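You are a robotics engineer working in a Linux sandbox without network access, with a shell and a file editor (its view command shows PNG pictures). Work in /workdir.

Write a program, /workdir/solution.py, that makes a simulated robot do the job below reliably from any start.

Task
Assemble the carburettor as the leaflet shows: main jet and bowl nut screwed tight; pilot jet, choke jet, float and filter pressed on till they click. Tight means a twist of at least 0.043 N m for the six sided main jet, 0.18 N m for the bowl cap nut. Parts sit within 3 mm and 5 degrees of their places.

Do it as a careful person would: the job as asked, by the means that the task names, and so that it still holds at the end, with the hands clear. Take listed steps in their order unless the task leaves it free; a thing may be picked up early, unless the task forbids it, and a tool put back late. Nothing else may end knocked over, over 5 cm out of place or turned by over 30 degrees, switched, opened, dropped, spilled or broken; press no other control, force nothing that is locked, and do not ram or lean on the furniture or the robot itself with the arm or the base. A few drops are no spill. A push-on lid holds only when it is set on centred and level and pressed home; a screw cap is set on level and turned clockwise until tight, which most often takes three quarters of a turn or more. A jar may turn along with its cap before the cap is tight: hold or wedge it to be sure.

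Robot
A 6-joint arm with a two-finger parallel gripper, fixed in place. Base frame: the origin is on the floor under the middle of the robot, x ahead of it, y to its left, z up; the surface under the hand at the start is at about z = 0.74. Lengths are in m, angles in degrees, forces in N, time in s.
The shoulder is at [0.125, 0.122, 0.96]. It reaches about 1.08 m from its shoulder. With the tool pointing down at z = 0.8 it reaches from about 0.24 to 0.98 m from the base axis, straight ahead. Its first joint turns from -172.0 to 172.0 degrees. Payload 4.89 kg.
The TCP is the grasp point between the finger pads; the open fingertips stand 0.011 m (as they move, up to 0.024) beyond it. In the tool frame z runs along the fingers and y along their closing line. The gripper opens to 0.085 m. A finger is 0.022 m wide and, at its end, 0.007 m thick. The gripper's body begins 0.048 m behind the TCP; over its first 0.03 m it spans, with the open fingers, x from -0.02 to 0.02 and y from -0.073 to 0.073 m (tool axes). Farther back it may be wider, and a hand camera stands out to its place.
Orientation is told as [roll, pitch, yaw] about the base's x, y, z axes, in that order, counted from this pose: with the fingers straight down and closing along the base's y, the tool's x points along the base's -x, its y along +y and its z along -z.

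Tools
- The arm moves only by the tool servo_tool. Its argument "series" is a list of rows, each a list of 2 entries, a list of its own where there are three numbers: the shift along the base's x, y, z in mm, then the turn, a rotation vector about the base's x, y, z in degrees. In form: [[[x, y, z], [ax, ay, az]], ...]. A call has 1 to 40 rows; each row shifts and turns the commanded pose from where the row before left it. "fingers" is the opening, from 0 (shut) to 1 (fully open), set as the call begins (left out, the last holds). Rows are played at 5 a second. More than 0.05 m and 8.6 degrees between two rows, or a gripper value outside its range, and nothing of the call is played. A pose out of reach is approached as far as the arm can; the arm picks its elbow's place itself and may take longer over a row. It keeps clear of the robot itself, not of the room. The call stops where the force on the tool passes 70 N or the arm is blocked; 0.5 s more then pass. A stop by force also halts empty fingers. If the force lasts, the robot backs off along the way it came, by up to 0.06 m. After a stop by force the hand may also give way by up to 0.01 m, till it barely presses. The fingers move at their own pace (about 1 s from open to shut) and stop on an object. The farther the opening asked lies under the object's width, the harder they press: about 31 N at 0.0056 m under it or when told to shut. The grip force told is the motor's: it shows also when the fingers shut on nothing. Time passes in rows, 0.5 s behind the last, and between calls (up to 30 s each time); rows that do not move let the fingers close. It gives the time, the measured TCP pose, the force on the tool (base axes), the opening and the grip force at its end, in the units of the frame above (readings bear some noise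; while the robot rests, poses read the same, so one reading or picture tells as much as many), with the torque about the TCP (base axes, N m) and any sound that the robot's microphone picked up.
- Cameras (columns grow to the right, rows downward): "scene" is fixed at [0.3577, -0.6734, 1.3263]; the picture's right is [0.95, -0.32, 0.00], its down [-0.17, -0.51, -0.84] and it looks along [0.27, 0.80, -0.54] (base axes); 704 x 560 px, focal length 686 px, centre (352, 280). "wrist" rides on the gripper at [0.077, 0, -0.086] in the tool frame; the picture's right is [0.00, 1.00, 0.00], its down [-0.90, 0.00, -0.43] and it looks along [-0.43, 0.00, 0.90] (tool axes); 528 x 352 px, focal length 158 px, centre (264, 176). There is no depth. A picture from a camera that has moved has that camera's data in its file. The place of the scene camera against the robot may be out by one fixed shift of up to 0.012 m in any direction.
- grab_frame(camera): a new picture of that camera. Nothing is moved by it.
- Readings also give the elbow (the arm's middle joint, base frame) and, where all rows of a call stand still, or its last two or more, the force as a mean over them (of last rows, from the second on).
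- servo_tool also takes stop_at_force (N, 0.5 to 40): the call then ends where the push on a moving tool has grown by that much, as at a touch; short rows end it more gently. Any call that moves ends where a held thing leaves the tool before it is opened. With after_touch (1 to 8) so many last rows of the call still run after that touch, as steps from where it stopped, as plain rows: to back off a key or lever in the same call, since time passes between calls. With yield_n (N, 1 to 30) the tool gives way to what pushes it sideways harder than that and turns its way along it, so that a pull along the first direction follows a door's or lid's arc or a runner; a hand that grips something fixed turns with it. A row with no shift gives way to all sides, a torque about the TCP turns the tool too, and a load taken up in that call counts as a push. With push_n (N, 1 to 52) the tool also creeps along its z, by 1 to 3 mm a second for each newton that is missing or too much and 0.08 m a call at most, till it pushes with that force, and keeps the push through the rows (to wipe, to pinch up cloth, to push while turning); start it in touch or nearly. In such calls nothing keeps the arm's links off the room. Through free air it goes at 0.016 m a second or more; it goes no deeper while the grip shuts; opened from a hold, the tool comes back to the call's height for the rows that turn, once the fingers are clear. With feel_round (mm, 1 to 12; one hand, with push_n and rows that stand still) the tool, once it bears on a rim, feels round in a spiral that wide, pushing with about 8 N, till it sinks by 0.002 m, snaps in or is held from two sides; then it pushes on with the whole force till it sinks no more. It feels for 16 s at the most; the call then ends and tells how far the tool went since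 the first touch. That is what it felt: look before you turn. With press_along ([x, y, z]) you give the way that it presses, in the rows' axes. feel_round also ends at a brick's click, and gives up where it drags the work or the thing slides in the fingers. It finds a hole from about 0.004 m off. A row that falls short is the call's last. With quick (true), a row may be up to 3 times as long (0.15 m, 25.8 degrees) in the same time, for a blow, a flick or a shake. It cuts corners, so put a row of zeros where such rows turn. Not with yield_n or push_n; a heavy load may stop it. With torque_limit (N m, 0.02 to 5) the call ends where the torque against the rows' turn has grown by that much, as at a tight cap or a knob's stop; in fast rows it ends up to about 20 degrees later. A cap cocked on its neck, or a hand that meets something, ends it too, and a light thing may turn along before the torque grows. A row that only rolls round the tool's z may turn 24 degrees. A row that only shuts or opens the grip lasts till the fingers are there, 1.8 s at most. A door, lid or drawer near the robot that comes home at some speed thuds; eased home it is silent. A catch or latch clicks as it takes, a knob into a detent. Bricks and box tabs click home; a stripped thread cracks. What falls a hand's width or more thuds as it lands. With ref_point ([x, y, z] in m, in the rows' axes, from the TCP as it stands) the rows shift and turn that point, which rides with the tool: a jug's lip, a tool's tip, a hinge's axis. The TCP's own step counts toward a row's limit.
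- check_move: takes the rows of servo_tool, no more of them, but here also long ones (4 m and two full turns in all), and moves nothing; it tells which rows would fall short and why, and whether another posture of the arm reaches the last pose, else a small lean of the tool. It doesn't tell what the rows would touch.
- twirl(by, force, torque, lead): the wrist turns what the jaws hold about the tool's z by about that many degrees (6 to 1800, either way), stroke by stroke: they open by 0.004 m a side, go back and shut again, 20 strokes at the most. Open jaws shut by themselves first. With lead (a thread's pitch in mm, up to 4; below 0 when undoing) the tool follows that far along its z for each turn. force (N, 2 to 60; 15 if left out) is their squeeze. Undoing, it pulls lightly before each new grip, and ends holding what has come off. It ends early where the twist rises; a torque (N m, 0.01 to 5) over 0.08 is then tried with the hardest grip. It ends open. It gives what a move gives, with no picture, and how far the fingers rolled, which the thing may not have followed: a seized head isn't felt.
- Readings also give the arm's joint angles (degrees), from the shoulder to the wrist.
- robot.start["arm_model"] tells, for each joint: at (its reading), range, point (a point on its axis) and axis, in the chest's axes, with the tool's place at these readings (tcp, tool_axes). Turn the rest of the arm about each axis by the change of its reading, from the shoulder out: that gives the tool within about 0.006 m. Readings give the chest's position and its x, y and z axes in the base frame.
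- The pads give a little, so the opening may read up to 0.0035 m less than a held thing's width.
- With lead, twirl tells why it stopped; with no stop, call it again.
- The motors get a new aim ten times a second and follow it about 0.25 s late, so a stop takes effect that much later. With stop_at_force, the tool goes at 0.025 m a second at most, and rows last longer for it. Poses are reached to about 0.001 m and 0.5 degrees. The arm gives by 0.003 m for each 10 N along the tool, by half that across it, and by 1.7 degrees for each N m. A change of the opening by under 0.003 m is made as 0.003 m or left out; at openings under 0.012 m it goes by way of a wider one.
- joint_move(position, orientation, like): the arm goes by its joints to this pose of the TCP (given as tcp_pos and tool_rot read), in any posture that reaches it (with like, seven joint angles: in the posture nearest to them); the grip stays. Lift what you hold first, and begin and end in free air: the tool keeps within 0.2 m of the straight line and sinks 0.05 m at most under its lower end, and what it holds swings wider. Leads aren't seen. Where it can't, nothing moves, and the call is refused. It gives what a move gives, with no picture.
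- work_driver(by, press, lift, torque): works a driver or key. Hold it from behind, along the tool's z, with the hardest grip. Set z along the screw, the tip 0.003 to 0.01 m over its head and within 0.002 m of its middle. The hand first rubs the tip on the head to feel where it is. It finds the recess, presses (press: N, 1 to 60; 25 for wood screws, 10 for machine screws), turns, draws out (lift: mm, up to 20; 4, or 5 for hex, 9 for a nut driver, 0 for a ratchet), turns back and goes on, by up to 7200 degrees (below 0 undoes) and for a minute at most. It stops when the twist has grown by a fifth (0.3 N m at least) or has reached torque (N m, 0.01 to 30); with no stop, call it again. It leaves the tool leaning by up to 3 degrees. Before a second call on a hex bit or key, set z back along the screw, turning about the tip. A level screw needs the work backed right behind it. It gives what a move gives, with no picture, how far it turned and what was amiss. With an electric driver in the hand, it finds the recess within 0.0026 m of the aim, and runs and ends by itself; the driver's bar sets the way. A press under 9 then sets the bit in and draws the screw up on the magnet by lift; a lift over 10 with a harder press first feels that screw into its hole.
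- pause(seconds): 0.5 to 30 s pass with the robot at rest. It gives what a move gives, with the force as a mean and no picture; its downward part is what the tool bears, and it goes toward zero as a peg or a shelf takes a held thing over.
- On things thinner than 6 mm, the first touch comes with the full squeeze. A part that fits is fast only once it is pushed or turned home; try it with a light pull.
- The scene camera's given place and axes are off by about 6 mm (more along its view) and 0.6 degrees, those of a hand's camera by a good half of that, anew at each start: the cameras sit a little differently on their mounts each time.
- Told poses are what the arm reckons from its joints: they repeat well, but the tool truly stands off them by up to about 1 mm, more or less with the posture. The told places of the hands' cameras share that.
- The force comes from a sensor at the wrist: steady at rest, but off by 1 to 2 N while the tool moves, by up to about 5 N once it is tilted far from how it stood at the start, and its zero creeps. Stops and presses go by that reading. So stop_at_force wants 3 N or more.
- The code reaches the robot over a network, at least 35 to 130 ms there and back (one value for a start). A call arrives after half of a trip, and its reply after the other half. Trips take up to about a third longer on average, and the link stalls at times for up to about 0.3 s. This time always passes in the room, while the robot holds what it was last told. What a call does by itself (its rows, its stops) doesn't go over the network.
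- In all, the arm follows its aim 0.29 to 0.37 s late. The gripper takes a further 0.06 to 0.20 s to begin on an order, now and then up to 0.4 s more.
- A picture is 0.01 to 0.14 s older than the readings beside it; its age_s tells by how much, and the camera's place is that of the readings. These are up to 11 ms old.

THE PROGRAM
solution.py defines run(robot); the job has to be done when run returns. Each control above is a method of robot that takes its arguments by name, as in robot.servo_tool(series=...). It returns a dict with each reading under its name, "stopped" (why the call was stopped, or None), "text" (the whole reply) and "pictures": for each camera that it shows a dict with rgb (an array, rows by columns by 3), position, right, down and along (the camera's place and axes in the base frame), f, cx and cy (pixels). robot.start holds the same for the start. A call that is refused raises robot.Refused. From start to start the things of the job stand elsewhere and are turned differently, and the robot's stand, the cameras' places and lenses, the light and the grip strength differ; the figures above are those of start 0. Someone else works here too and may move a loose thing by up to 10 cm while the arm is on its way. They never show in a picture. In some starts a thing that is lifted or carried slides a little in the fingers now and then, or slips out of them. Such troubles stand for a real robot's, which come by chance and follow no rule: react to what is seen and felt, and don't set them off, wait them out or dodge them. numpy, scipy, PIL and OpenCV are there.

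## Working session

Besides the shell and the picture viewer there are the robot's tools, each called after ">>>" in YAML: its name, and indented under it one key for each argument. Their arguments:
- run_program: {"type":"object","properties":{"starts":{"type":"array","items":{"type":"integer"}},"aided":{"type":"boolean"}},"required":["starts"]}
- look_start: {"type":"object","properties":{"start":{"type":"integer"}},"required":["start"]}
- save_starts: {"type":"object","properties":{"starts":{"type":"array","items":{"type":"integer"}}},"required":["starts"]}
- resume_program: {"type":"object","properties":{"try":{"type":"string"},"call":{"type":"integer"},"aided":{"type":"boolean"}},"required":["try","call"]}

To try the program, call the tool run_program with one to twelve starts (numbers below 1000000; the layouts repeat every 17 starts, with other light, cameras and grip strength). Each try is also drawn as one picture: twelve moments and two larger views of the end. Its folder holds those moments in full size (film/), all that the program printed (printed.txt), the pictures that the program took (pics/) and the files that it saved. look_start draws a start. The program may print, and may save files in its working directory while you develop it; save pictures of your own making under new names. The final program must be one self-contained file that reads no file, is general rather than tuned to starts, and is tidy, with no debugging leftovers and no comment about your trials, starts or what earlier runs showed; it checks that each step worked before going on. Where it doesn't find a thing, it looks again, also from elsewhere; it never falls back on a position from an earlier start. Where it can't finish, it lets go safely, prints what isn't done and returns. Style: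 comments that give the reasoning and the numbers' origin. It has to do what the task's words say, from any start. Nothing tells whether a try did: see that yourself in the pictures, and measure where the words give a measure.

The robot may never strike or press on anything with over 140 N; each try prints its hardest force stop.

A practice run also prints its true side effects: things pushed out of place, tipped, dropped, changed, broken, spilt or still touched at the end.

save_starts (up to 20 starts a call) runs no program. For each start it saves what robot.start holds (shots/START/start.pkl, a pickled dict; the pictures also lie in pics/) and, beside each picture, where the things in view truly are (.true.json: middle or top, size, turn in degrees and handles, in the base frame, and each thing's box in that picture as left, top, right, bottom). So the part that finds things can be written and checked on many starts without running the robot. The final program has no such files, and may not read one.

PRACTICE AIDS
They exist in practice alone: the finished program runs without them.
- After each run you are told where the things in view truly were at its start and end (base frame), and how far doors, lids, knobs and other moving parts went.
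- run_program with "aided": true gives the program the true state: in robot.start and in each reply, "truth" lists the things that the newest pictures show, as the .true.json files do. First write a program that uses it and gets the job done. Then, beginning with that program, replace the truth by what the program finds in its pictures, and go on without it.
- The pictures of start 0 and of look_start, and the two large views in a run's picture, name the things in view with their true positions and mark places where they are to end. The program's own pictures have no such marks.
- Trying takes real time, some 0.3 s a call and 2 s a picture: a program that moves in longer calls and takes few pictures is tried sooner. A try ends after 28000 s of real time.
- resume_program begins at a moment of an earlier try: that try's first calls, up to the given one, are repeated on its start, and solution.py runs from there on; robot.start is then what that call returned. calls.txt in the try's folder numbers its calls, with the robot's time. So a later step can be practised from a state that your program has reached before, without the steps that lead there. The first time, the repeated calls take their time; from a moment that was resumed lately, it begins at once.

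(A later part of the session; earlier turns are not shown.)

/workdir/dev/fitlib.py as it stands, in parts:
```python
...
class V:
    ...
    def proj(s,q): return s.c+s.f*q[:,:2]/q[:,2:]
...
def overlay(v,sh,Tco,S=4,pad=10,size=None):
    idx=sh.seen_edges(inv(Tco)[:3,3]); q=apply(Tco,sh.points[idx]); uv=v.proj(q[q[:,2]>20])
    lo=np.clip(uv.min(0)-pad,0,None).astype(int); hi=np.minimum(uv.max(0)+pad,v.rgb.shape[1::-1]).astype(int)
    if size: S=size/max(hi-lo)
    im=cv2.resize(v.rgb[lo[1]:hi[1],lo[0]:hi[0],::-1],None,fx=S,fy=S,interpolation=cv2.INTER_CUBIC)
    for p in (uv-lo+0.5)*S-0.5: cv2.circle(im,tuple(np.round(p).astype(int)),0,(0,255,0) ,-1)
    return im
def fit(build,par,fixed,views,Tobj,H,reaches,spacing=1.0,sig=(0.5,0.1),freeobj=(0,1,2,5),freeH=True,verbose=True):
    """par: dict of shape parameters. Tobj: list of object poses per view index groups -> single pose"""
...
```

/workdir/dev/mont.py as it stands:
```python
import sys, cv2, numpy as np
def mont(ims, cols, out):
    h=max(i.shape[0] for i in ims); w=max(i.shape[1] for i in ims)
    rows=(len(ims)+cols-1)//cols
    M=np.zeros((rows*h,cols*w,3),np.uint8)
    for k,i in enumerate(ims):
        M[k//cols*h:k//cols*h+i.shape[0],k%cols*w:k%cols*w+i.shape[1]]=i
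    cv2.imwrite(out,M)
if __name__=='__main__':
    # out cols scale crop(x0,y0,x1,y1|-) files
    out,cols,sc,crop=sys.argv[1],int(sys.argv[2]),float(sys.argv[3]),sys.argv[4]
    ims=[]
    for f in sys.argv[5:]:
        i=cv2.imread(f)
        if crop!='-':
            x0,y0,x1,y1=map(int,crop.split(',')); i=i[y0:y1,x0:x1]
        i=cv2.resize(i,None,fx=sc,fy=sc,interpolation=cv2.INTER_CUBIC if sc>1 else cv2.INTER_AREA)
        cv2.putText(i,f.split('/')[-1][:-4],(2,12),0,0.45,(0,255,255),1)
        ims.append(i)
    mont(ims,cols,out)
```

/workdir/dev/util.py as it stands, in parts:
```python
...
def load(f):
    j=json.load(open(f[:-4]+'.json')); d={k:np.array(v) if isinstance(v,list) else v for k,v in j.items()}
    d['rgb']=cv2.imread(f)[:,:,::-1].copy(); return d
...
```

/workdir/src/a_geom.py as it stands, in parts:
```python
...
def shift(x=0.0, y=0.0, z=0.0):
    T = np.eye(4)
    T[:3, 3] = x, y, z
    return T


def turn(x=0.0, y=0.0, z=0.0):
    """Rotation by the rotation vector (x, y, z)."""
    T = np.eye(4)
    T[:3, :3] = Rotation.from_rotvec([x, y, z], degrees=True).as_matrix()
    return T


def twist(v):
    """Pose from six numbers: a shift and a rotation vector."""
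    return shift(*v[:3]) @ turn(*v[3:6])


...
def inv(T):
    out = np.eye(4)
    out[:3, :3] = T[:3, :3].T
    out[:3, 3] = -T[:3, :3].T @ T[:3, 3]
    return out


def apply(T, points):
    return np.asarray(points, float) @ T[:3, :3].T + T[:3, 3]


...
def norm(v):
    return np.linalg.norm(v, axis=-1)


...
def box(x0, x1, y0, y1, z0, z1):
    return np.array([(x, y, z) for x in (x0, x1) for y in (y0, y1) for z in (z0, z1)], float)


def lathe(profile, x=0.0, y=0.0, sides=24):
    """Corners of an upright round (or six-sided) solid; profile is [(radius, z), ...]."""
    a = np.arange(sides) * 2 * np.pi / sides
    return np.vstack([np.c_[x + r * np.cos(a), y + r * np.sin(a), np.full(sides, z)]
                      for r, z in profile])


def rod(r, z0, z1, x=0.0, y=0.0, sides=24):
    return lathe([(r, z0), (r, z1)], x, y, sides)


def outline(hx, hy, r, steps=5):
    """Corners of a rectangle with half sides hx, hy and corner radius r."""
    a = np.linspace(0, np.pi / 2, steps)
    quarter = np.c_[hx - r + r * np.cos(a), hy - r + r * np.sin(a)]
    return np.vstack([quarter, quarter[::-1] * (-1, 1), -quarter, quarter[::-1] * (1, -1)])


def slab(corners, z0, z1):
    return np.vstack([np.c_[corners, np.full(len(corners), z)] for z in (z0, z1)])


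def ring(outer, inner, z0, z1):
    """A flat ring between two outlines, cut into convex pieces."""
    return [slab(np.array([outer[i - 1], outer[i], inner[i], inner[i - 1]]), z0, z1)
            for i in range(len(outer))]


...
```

View /workdir/v/a.png

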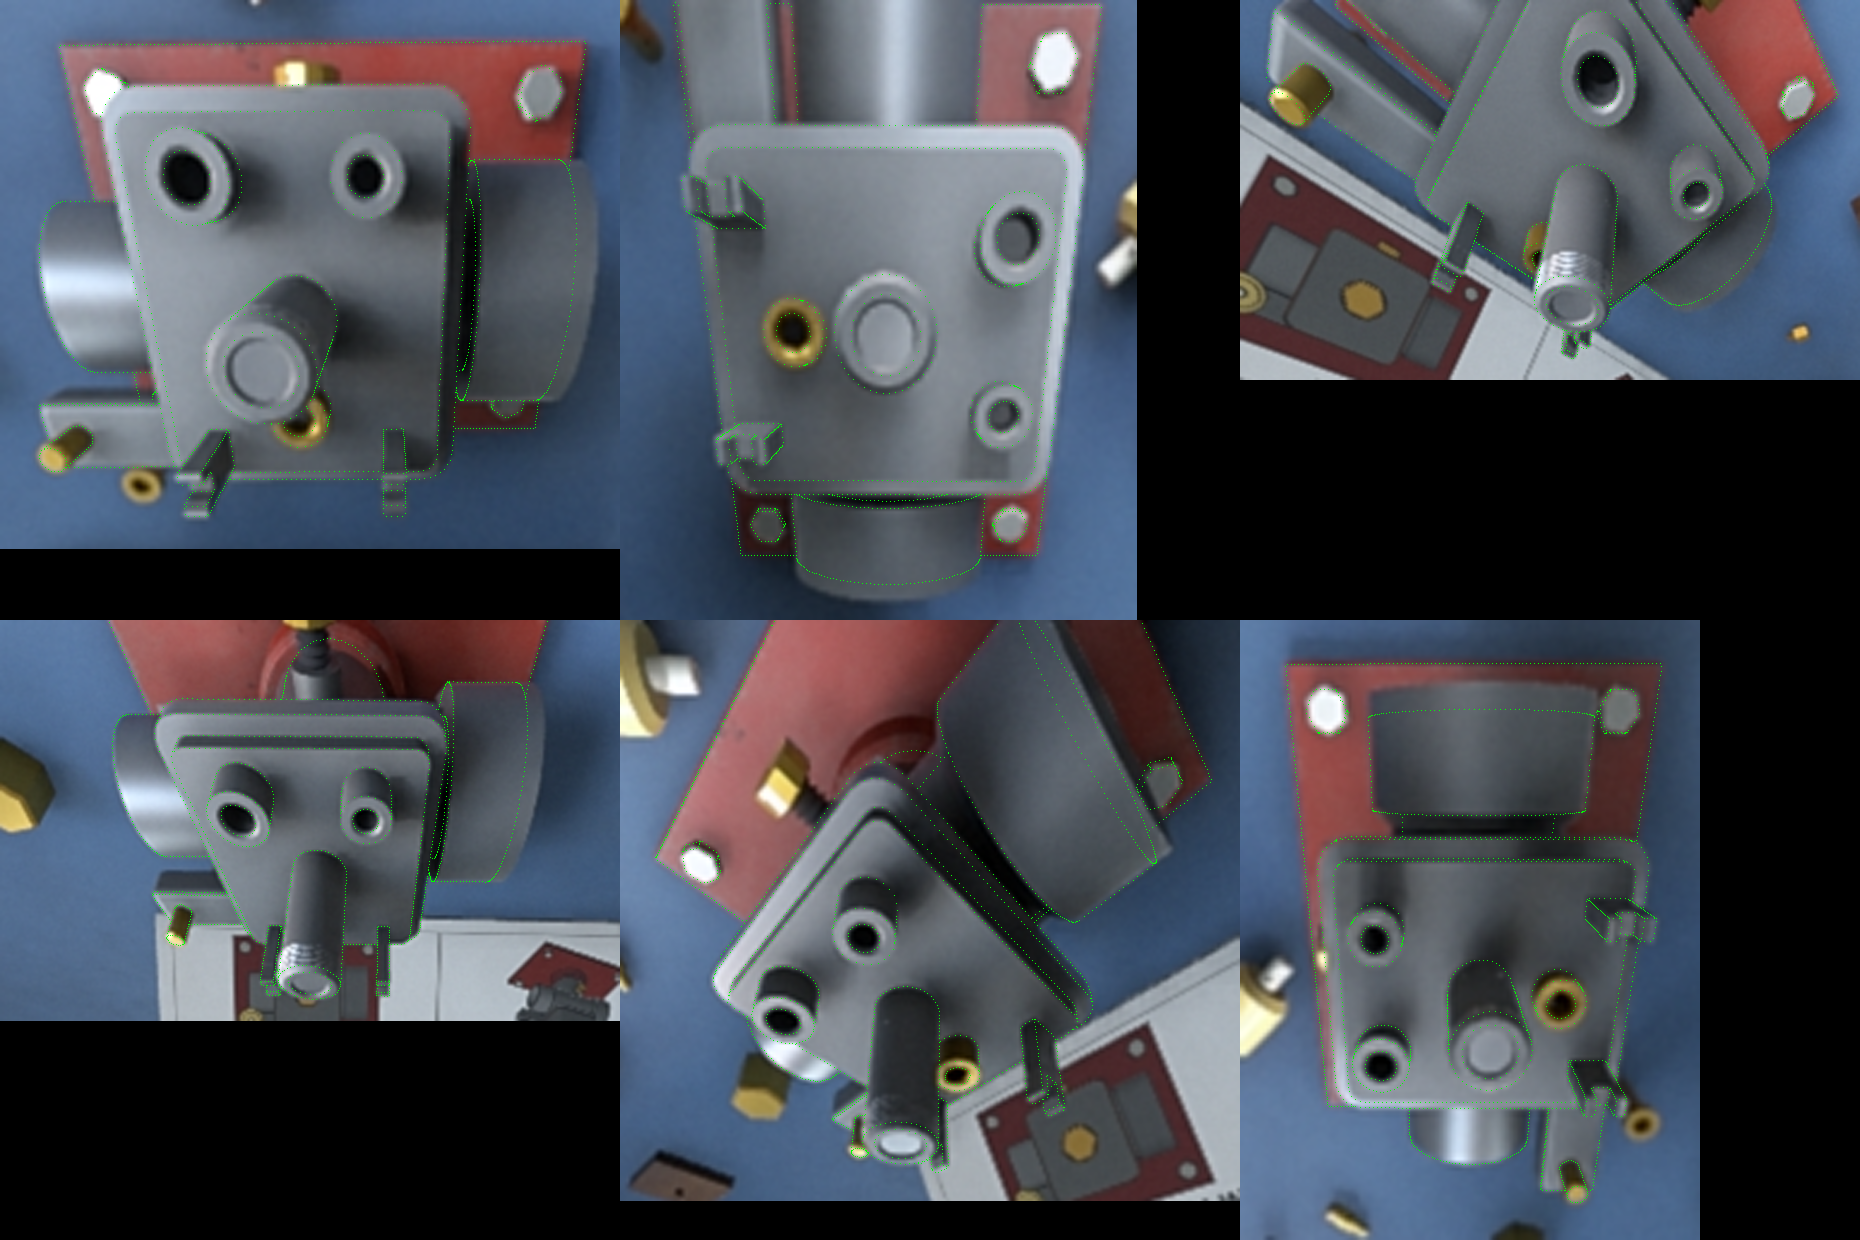

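```bash
cd /workdir/dev; cat > m3.py <<'E'
from m2 import *
import m2
par,T,H,E=pickle.load(open('body.pkl','rb'))
par.update(y11=55.,az0=66.,az1=74.,ay=-57.,r3=17.,r4=22.,z4=14.,hx0=-38.,hx1=-34.,hr=6.,bx1=-26.,br1=4.5,yc=28.)
def build(p):
    S=m2.build(p)[:-1]
    lay=shift(z=p['zb'])@turn(y=90)
    S+=[('grey',rod(p['r3'],p['z4'],60)),('red',rod(p['r4'],p['pz'],p['z4'],sides=40)),('brass',apply(lay,rod(p['hr'],p['hx0'],p['hx1'],sides=6))),('grey',apply(lay,rod(p['br1'],p['bx1'],-10))),('black',apply(lay,rod(3.,p['hx1'],p['bx1'])))]
    S+=[('grey',apply(shift(z=p['zb'])@turn(x=-90),lathe([(p['r2'],p['yc']),(p['r1'],p['y10'])],sides=40)))]
    return S
views=[V(f'../runs/004_start0/pics/{i:03d}_wrist.png') for i in [27,32,37,42,47,52,57,62]]+[V(f'../runs/002_start0/pics/{i:03d}_wrist.png') for i in [4,6,18,23]]+[V(f'../runs/003_start0/pics/{i:03d}_wrist.png') for i in [37,42,47,52,62,67,72]]
par['fz1']=80
par,T,H,E,sh=fit(build,par,['fz1'],views,T,H,[3,3,2,2,1.5,1.5,1.5,1.5,1.2,1.2],1.0,sig=(.3,.05))
print(np.round(E,2))
pickle.dump((par,T,H,E),open('body2.pkl','wb'))
mont([overlay(v,sh,inv(v.T@H@twist(e))@T,size=620) for v,e in [list(zip(views,E))[i] for i in (3,4,9)]],3,'../v/a.png')
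E
time python3 m3.py
```

```text
rms [0.22 0.22 0.24 0.24 0.24 0.24 0.23 0.23 0.23 0.24 0.23 0.23 0.23 0.22
 0.2  0.26 0.24 0.23 0.25]
{'px': 49.75, 'py': 64.9, 'pz': 5.83, 'bx': 39.28, 'by': 54.16, 'bz': 10.1, 'br': 5.51, 'fx': 33.21, 'fy': 29.16, 'fr': 6.07, 'fz0': 74.94, 'fz1': 80.0, 'dx': 29.62, 'dy': 25.69, 'dr': 3.16, 'dz': 83.98, 'cx': -21.08, 'cy': -13.03, 'cr': 6.04, 'cb': 3.39, 'cz': 92.85, 'qx': -21.08, 'qy': 13.0, 'qr': 5.28, 'qb': 2.54, 'qz': 92.55, 'tr': 7.07, 'tb': 4.81, 'tz': 118.2, 'sx': 16.04, 'sr': 5.1, 'sb': 2.85, 'sz': 91.94, 'kx': 24.57, 'ky': 17.04, 'kw': 4.02, 'kt': 1.91, 'ks': 1.86, 'kz': 104.43, 'kb': 98.94, 'gx': 26.19, 'gy': -50.59, 'gr': 2.58, 'gz': 85.52, 'ax0': 19.28, 'ax1': 33.28, 'ay': -57.6, 'az0': 71.1, 'az1': 72.92, 'r1': 24.12, 'y10': 33.0, 'y11': 54.3, 'r2': 17.44, 'y2': -51.62, 'zb': 51.8, 'r3': 15.47, 'r4': 21.36, 'z4': 7.89, 'hx0': -39.1, 'hx1': -34.88, 'hr': 4.95, 'bx1': -26.21, 'br1': 4.74, 'yc': 26.96}
obj [700.08 -39.55 740.12] [0.   0.   0.14] H [-3.74  0.14  1.77] [ 0.485  0.05  -0.133]
[[ 0.03 -0.04 -0.04  0.   -0.02  0.07]
 [-0.13  0.12 -0.24 -0.01  0.02 -0.01]
 [ 0.06 -0.05 -0.04 -0.07 -0.03  0.  ]
 [ 0.07  0.06  0.12 -0.    0.04  0.02]
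 [ 0.27 -0.03  0.18  0.1  -0.09 -0.07]
 [ 0.05 -0.07  0.06 -0.   -0.03 -0.02]
 [ 0.05  0.   -0.17 -0.    0.06 -0.03]
 [-0.12 -0.18  0.17  0.07 -0.   -0.08]
 [ 0.01 -0.19  0.33 -0.02  0.01  0.04]
 [-0.03  0.09 -0.04  0.02 -0.    0.05]
 [-0.08 -0.09  0.14 -0.08 -0.01 -0.01]
 [-0.18 -0.12 -0.2   0.04 -0.03 -0.01]
 [ 0.04  0.02  0.16 -0.05  0.03 -0.01]
 [ 0.08  0.19 -0.01  0.01 -0.02 -0.  ]
 [-0.03  0.1  -0.11 -0.02  0.05  0.01]
 [-0.04  0.08 -0.05 -0.01  0.02  0.04]
 [ 0.07 -0.2  -0.05  0.02  0.01  0.01]
 [ 0.01  0.28 -0.19 -0.   -0.03  0.01]
 [-0.14  0.04 -0.02  0.02  0.03 -0.01]]
real	0m16.931s
user	0m28.836s
sys	0m3.654s
```

View /workdir/v/a.png

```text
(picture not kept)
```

```bash
cd /workdir
P=runs/004_start0/pics; python3 dev/mont.py v/a.png 4 3.2 190,0,330,130 runs/003_start0/pics/0{37,42}_wrist.png $P/0{27,32,57,62}_wrist.png > /dev/null; python3 - <<'E'
import sys; sys.path.insert(0,'dev')
from fitlib import *
from mont import mont
import glob
H=twist([-3.74,.14,1.77,.485,.05,-.133])
fs=sorted(glob.glob('runs/00[24]_start0/pics/*wrist.png'))[1:]+[f'runs/003_start0/pics/{i:03d}_wrist.png' for i in [37,42,47,52,62,67,72]]
fs=[f for f in fs if '000_' not in f]
vs=[V(f) for f in fs]
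ims=[]
for nm,p,r in [('choke',(608,-18,745),14),('pilot',(654,-159,744),14),('tube',(758,-99,756),22),('filter',(623,-69,751),34)]:
    c=[]
    for v in vs:
        q=apply(inv(v.T@H),[p]); 
        if q[0,2]<20: continue
        uv=v.proj(q)[0]; R=int(r*v.f/q[0,2]*1.2)
        if (uv>R*.7).all() and uv[0]<528-R and uv[1]<200: c.append((q[0,2],v,uv,R))
    c.sort(key=lambda x:x[0])
    for d,v,uv,R in c[:6]:
        im=cv2.resize(cv2.getRectSubPix(v.rgb[:,:,::-1].copy(),(2*R,2*R),tuple(uv)),(260,260),interpolation=cv2.INTER_CUBIC)
        cv2.putText(im,v.name[5:8]+'/'+v.name[-13:-10]+' %d'%d,(2,12),0,.45,(0,255,255)); ims.append(im)
mont(ims,6,'v/a.png')
E
```

```text
(no output)
```

View /workdir/v/a.png

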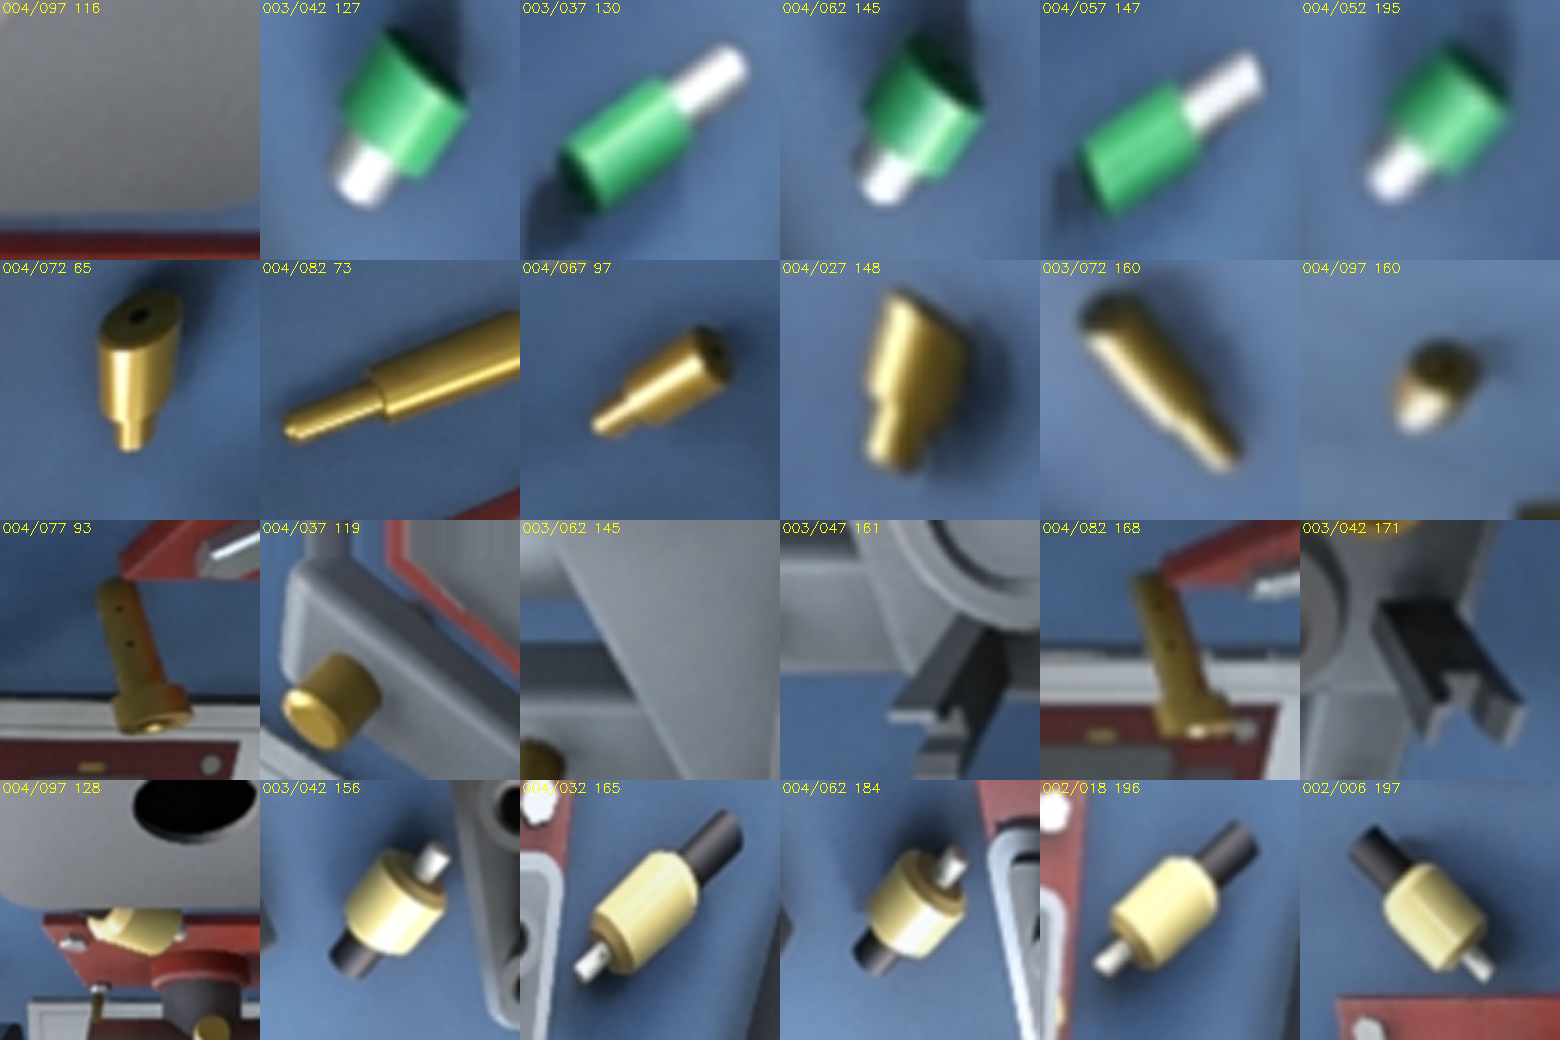

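```bash
cd /workdir/dev; cat > m4.py <<'E'
from fitlib import *
from mont import mont
import glob,pickle,sys
H=twist([-3.74,.14,1.77,.485,.05,-.133])
def vs(l): return [V('../runs/%s_start0/pics/%s_wrist.png'%tuple(x.split('/'))) for x in l.split()]
def lying(x,y,r,yaw,L): return shift(x,y,740+r)@turn(z=yaw)@turn(y=-90)@shift(z=-L/2)
def stand(x,y,yaw=0,z=740): return shift(x,y,z)@turn(z=yaw)
J={}
J['choke']=(lambda p:[('steel',lathe([(p['r0']-.5,0),(p['r0'],.5),(p['r0'],p['z1'])])),('green',rod(p['r1'],p['z1'],p['z2']))],dict(r0=2.8,z1=8.,r1=5.,z2=19.),[],'003/042 003/037 004/062 004/057 004/052 004/032 002/018 002/006',lying(608,-18,5,-142,19))
J['pilot']=(lambda p:[('brass',lathe([(p['r0']-.5,0),(p['r0'],.5),(p['r0'],p['z1'])])),('brass',rod(p['r1'],p['z1'],p['z2']))],dict(r0=2.,z1=8.,r1=4.,z2=19.),[],'004/072 004/082 004/067 004/027 003/072 004/047',lying(654,-159,4,-40,19))
J['main']=(lambda p:[('brass',lathe([(p['r0']-.4,0),(p['r0'],.4),(p['r0'],p['z1'])])),('brass',apply(turn(z=30),rod(p['r1'],p['z1'],p['z2'],sides=6)))],dict(r0=2.4,z1=4.5,r1=5.2,z2=13.),[],'004/112 004/102 004/126 004/057 003/052 002/006',lying(716,134,4.5,-11,13))
J['tube']=(lambda p:[('brass',rod(p['r0'],0,p['z1'])),('brass',rod(p['r1'],p['z1'],p['z2'])),('dark',rod(p['b'],p['z2']-1,p['z2']+.1))],dict(r0=3.6,z1=27.,r1=5.5,z2=32.,b=2.6),[],'004/077 004/082 002/018 002/023 004/052 004/027',stand(758,-99))
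J['filter']=(lambda p:[('black',rod(p['r0'],0,p['z1'])),('cream',lathe([(p['r1']-p['c'],p['z1']),(p['r1'],p['z1']+p['d']),(p['r1'],p['z2']-p['d']),(p['r1']-p['c'],p['z2'])])),('white',rod(p['r2'],p['z2'],p['z3']))],dict(r0=6.,z1=15.,r1=11.,z2=42.,c=2.,d=2.,r2=3.,z3=52.),[],'003/042 004/032 004/062 002/018 002/006 002/004 004/052 002/023',lying(623,-69,11,-137,52))
J['needle']=(lambda p:[('steel',lathe([(p['r0'],0),(p['r1'],p['z1']),(p['r1'],p['z2']-.4),(p['r1']-.4,p['z2'])]))],dict(r0=1.,z1=3.,r1=2.4,z2=16.),[],'004/067 004/072 004/082 004/087',stand(620,-171))
J['nut']=(lambda p:[('brass',lathe([(p['r'],0),(p['r'],p['z1']),(p['r2'],p['z2'])],sides=6))],dict(r=12.7,z1=21.5,r2=11.3,z2=23.),[],'004/077 004/067 002/006 002/004 004/047 004/092',stand(725,-173,-139))
J['washer']=(lambda p:[('red',c) for c in ring(rod(p['r'],0,1)[:24,:2],rod(p['b'],0,1)[:24,:2],0,p['h'])],dict(r=12.,b=7.4,h=2.),[],'004/102 004/057 003/052 003/037 002/006 002/004',stand(637,98,0,757))
J['gasket']=(lambda p:[('orange',c) for c in ring(outline(p['x'],p['y'],p['r']),outline(p['x']-p['w'],p['y']-p['w'],p['ri']),0,p['h'])],dict(x=30.,y=34.,r=7.,w=4.,ri=3.,h=1.5),[],'004/082 004/087 002/006 002/004 002/009 004/062',stand(638,-254,-113,754))
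J['bowl']=(lambda p:[('grey',slab(outline(p['x'],p['y'],p['r']),0,p['h'])),('dark',rod(p['b'],p['h']-1,p['h']+.1))],dict(x=29.,y=33.,r=6.,b=7.5,h=31.),[],'004/097 002/002 002/016 002/018 002/023 002/006',stand(547,-55,2))
def fl(p):
    S=[]
    for s in (-1,1):
        b=lambda e,f:box(s*(p['x0']+e),s*(p['x1']-e),p['y0']+f,p['y1']-f,0,1)[::2,:2]
        o=outline((p['x1']-p['x0'])/2,(p['y1']-p['y0'])/2,2,3); i=outline((p['x1']-p['x0'])/2-1.2,(p['y1']-p['y0'])/2-1.2,1,3); c=np.array([s*(p['x0']+p['x1'])/2,(p['y0']+p['y1'])/2])
        S.append(('black',np.vstack([slab(o+c,p['z0']+1.2,p['z1']-1.2),slab(i+c,p['z0'],p['z1'])])))
    S.append(('steel',apply(shift(0,p['py'],p['pz'])@turn(y=90),rod(p['pr'],-p['pl'],p['pl'],sides=16))))
    S.append(('brass',box(-p['bx'],p['bx'],p['by'],p['py'],p['bz']-1,p['bz'])))
    return S
J['float']=(fl,dict(x0=9.,x1=22.,y0=-20.,y1=10.,z0=0.,z1=19.,py=18.,pz=6.,pr=1.6,pl=23.,bx=13.,by=3.,bz=6.5),['z0','py'],'004/116 004/121 004/126 004/130 002/009',stand(740,241,53))
out={};ims=[]
for n in sys.argv[1:] or J:
    b,p,fx,l,T=J[n]; v=vs(l); print('==',n)
    fo=(0,1,5) if n not in('washer','gasket') else (0,1,2,5)
    p,T,_,E,sh=fit(b,p,list(p),v,T,H,[4,3,2],.7,sig=(.3,.02),freeobj=fo,freeH=False,verbose=False)
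    p,T,_,E,sh=fit(b,p,fx,v,T,H,[3,3,2,2,2,1.5,1.5,1.5],.7,sig=(.25,.02),freeobj=fo,freeH=False)
    ims+=[overlay(x,sh,inv(x.T@H@twist(e))@T,size=260,pad=5) for x,e in list(zip(v,E))[:3]]
mont(ims,6,'../v/a.png')
E
python3 m4.py | grep -v rms | sed 's/ H \[.*//'
```

```text
== choke
{'r0': 2.01, 'z1': 8.52, 'r1': 4.84, 'z2': 19.15}
obj [600.56 -24.55 745.  ] [-103.54  -38.57 -103.54]
== pilot
{'r0': 1.73, 'z1': 7.96, 'r1': 3.86, 'z2': 18.81}
obj [ 661.6 -164.3  744. ] [-30.61 -86.17 -30.61]
== main
{'r0': 2.57, 'z1': 4.65, 'r1': 5.09, 'z2': 12.05}
obj [722.26 133.46 744.5 ] [ -9.11 -89.66  -9.11]
== tube
{'r0': 3.38, 'z1': 26.07, 'r1': 5.54, 'z2': 32.01, 'b': 2.62}
obj [758.24 -98.56 740.  ] [ 0.    0.   -3.32]
== filter
{'r0': 6.42, 'z1': 15.19, 'r1': 11.1, 'z2': 41.86, 'c': 3.49, 'd': 2.58, 'r2': 2.96, 'z3': 51.74}
obj [604.56 -87.   751.  ] [-102.31  -40.05 -102.31]
== needle
{'r0': 0.81, 'z1': 2.55, 'r1': 2.49, 'z2': 15.49}
obj [ 620.13 -171.08  740.  ] [  0.     0.   -23.83]Traceback (most recent call last):
  File "/workdir/dev/m4.py", line 35, in <module>
    ims+=[overlay(x,sh,inv(x.T@H@twist(e))@T,size=260,pad=5) for x,e in list(zip(v,E))[:3]]
          ~~~~~~~^^^^^^^^^^^^^^^^^^^^^^^^^^^^^^^^^^^^^^^^^^^
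  File "/workdir/dev/fitlib.py", line 38, in overlay
    im=cv2.resize(v.rgb[lo[1]:hi[1],lo[0]:hi[0],::-1],None,fx=S,fy=S,interpolation=cv2.INTER_CUBIC)
cv2.error: OpenCV(4.12.0) /io/opencv/modules/imgproc/src/resize.cpp:4208: error: (-215:Assertion failed) !ssize.empty() in function 'resize'
```

View /workdir/v/a.png

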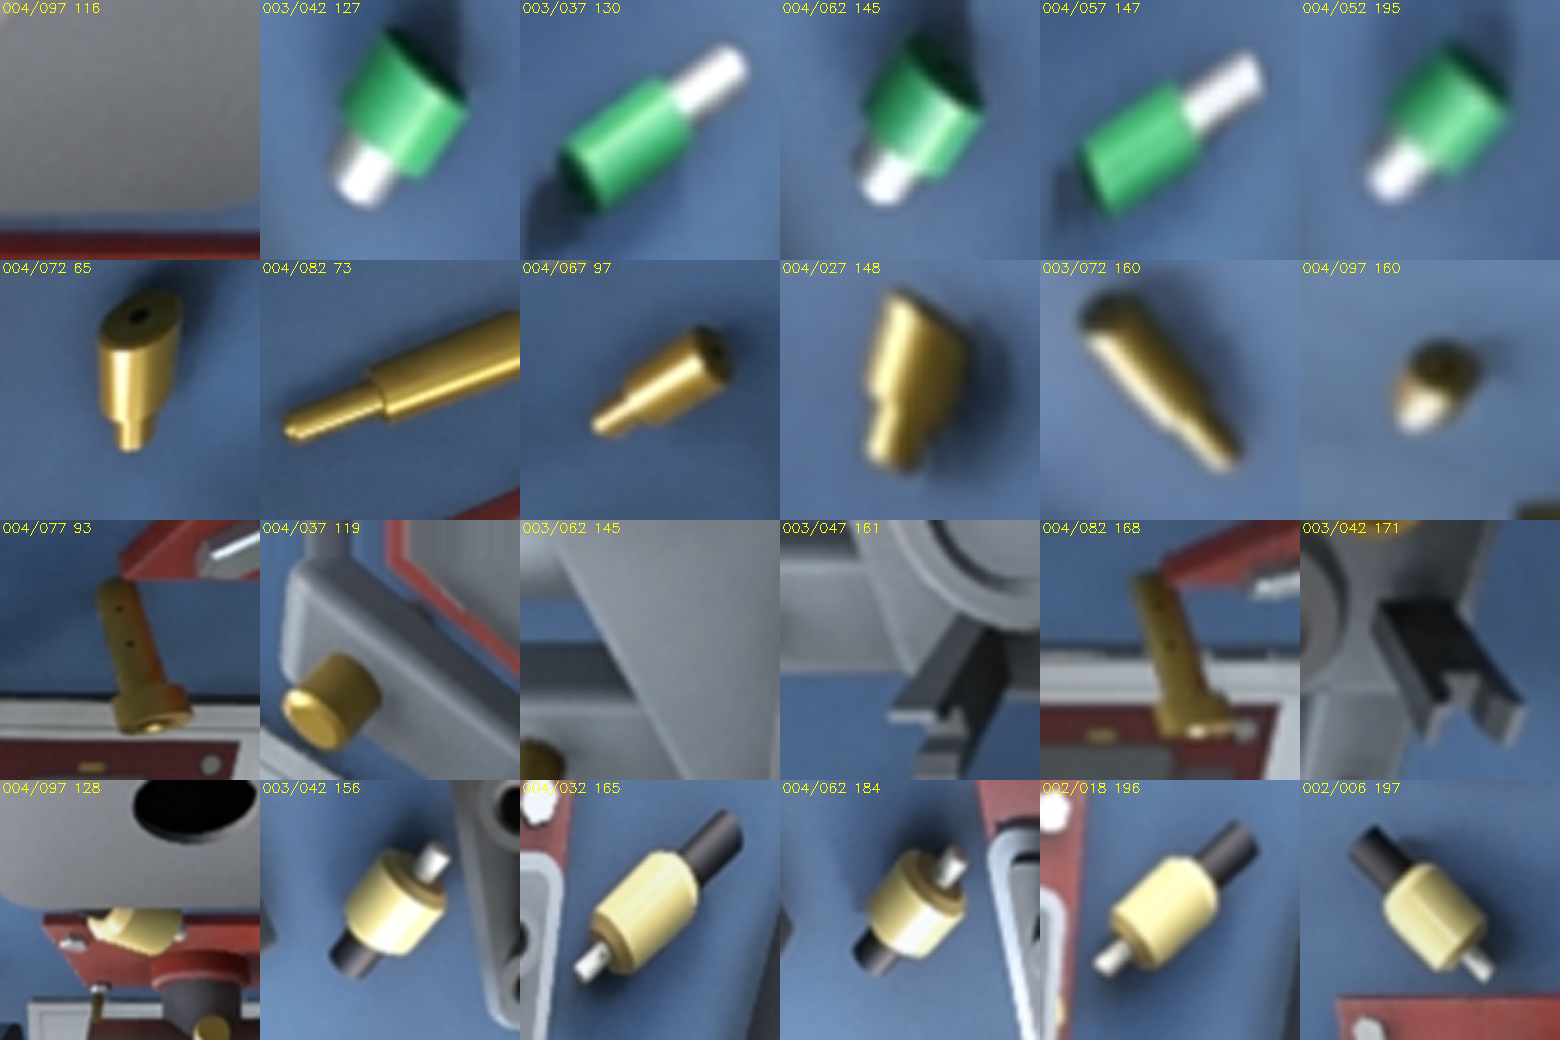

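```bash
cd /workdir/dev; python3 - <<'E'
s=open('fitlib.py').read()
s=s.replace("    if size: S=size/max(hi-lo)","    if (hi-lo).min()<2: return np.zeros((10,10,3),np.uint8)\n    if size: S=size/max(hi-lo)")
open('fitlib.py','w').write(s)
E
python3 m4.py 2>&1 | grep -v rms | sed 's/ H \[.*//' | tail -15
```

```text
== nut
{'r': 12.68, 'z1': 21.11, 'r2': 11.28, 'z2': 22.98}
obj [ 725.58 -173.03  740.  ] [  -0.     -0.   -139.13]
== washer
{'r': 12.25, 'b': 7.31, 'h': 1.83}
obj [637.31  97.82 757.13] [ 0.   0.  -3.1]
== gasket
{'x': 30.26, 'y': 34.09, 'r': 7.12, 'w': 4.1, 'ri': 3.96, 'h': 0.03}
obj [ 638.44 -254.37  755.84] [  -0.     -0.   -113.22]
== bowl
{'x': 29.25, 'y': 33.32, 'r': 6.33, 'b': 7.16, 'h': 30.9}
obj [546.92 -54.91 740.  ] [0.   0.   2.07]
== float
{'x0': 9.32, 'x1': 22.96, 'y0': -20.7, 'y1': 9.75, 'z0': 0.0, 'z1': 18.04, 'py': 18.0, 'pz': 7.24, 'pr': 0.99, 'pl': 21.43, 'bx': 13.46, 'by': 1.75, 'bz': 5.56}
obj [739.65 242.15 740.  ] [ 0.    0.   52.93]
```

View /workdir/v/a.png

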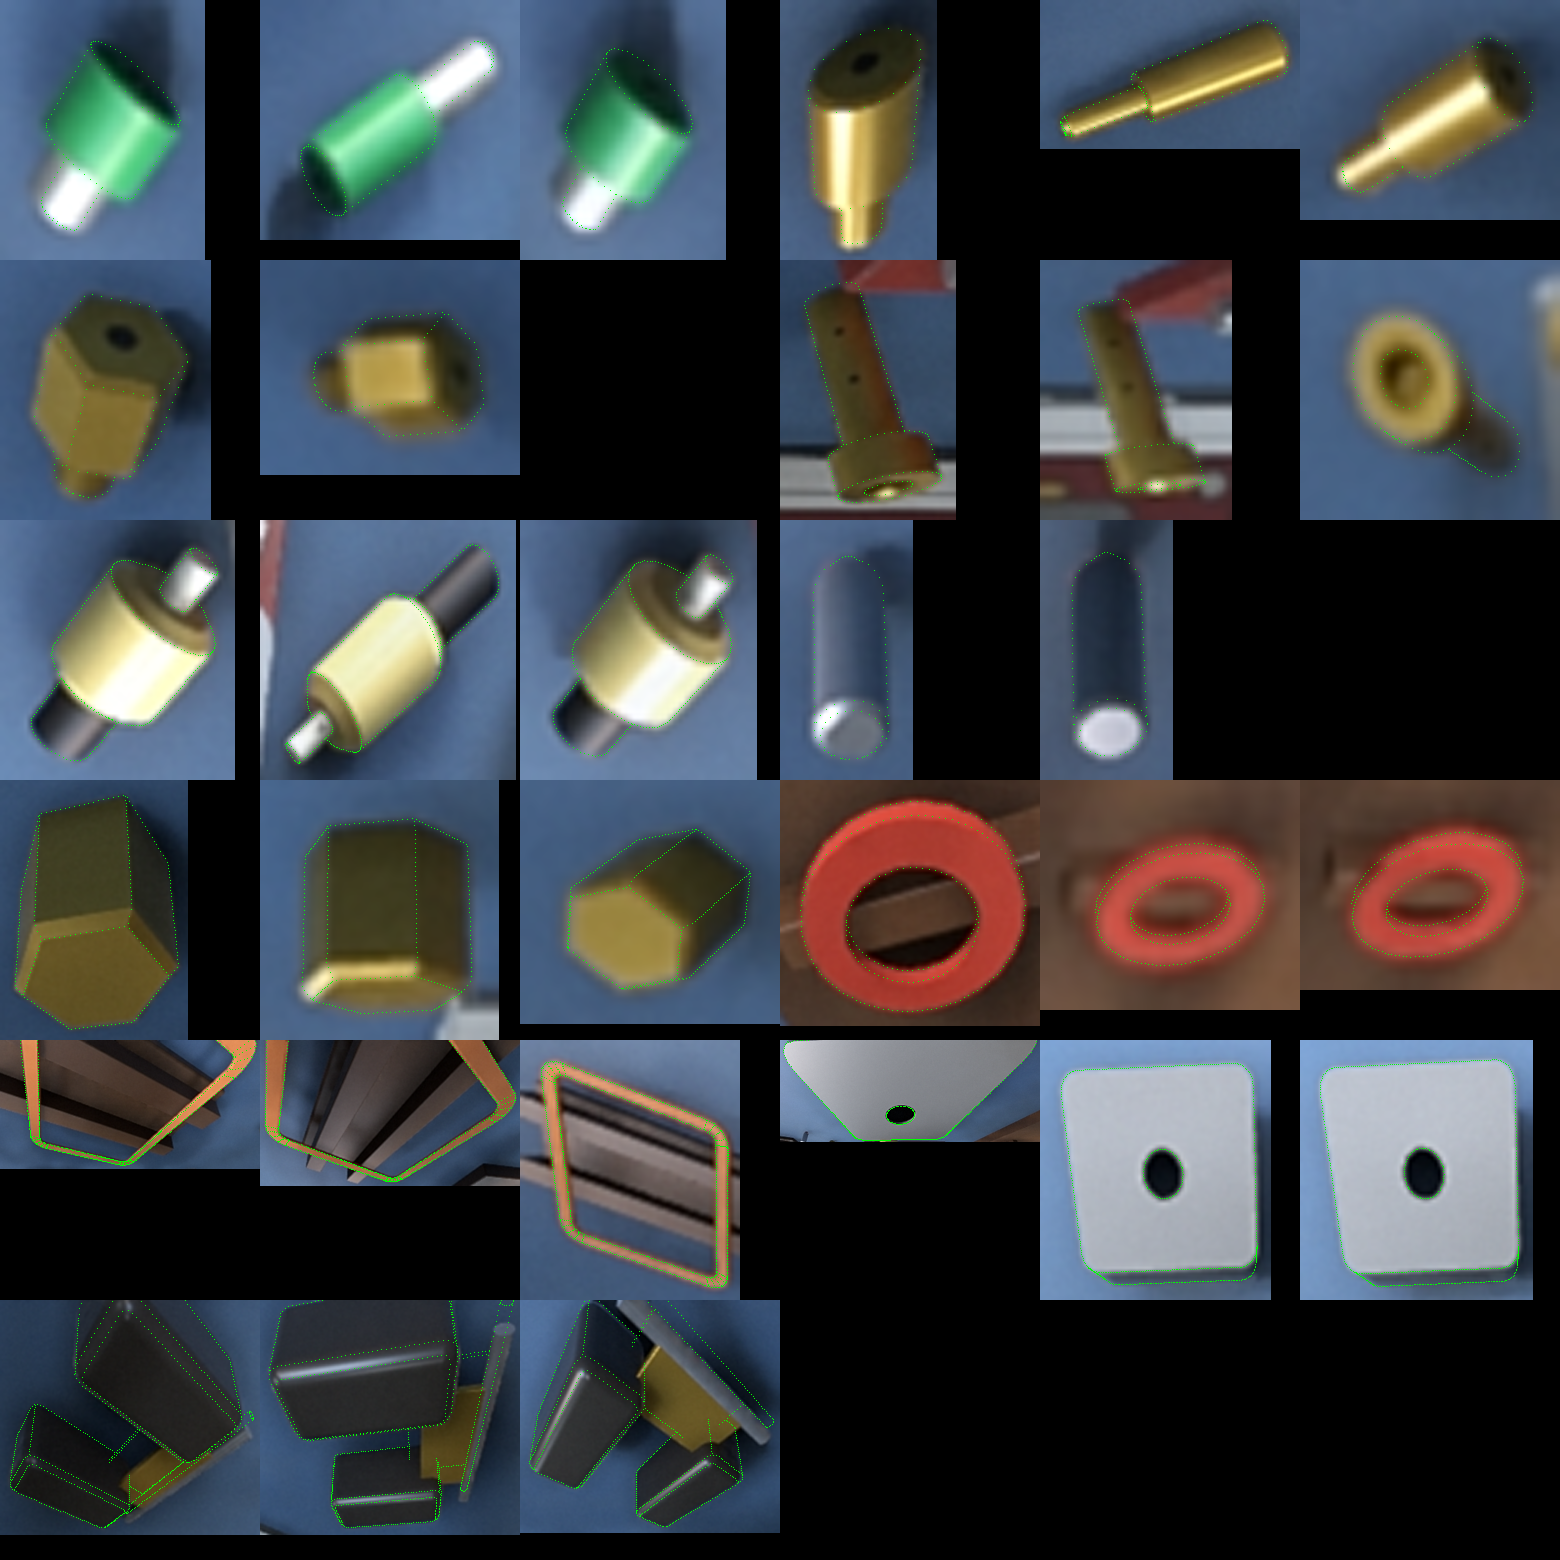

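```bash
cd /workdir/dev; cat > m5.py <<'E'
import sys; sys.argv=['x','nut']
from m4 import *
org={116:(912,720),121:(1368,720),126:(0,1080),130:(456,1080)}
def tri(o):
    A=np.zeros((3,3));b=np.zeros(3)
    for i,(X,Y) in o.items():
        v=vs('004/%d'%i)[0]; T=v.T@H; u=170+(X-org[i][0])/2.4; w=(Y-org[i][1])/2.4
        r=T[:3,:3]@[(u-264)/v.f,(w-176)/v.f,1]; r/=norm(r); M=np.eye(3)-np.outer(r,r); A+=M; b+=M@T[:3,3]
    return apply(inv(stand(739.65,242.15,52.9)),np.linalg.solve(A,b)).round(1)
print(tri({116:(1335,910),121:(1770,763),130:(560,1150)}),tri({116:(1165,1030),121:(1711,1008),126:(418,1290),130:(890,1197)}))
print(tri({121:(1742,843),126:(260,1150),130:(628,1178)}),tri({121:(1705,985),126:(378,1272),130:(820,1205)}))
b,p,fx,l,T=J['float']; v=vs(l)
p.update(x0=9.,x1=22.,y0=-20.5,y1=8.,z1=18.5,py=17.5,pz=11.,pr=1.5,pl=22.,bx=12.,by=4.,bz=10.)
T=stand(739.65,242.15,52.9)
p,T,_,E,sh=fit(b,p,['z0','y0'],v,T,H,[6,5,4,3,3,2,2,2,1.5,1.5,1.5],.7,sig=(.25,.02),freeobj=(0,1,5),freeH=False)
mont([overlay(x,sh,inv(x.T@H@twist(e))@T,size=400,pad=5) for x,e in list(zip(v,E))[:4]],4,'../v/a.png')
E
python3 m5.py | tail -5
```

```text
[-20.3  17.1  12.6] [19.8 17.1 12.7]
[-12.5  15.7  13.2] [12.1 14.9 13. ]
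rms [0.27 0.27 0.37 0.34 0.32]
{'x0': 9.45, 'x1': 22.16, 'y0': -20.5, 'y1': 9.83, 'z0': 0.0, 'z1': 18.57, 'py': 17.76, 'pz': 11.86, 'pr': 1.24, 'pl': 20.24, 'bx': 12.29, 'by': 4.69, 'bz': 12.74}
obj [739.83 241.96 740.  ] [ 0.    0.   52.92] H [-3.74  0.14  1.77] [ 0.485  0.05  -0.133]
```

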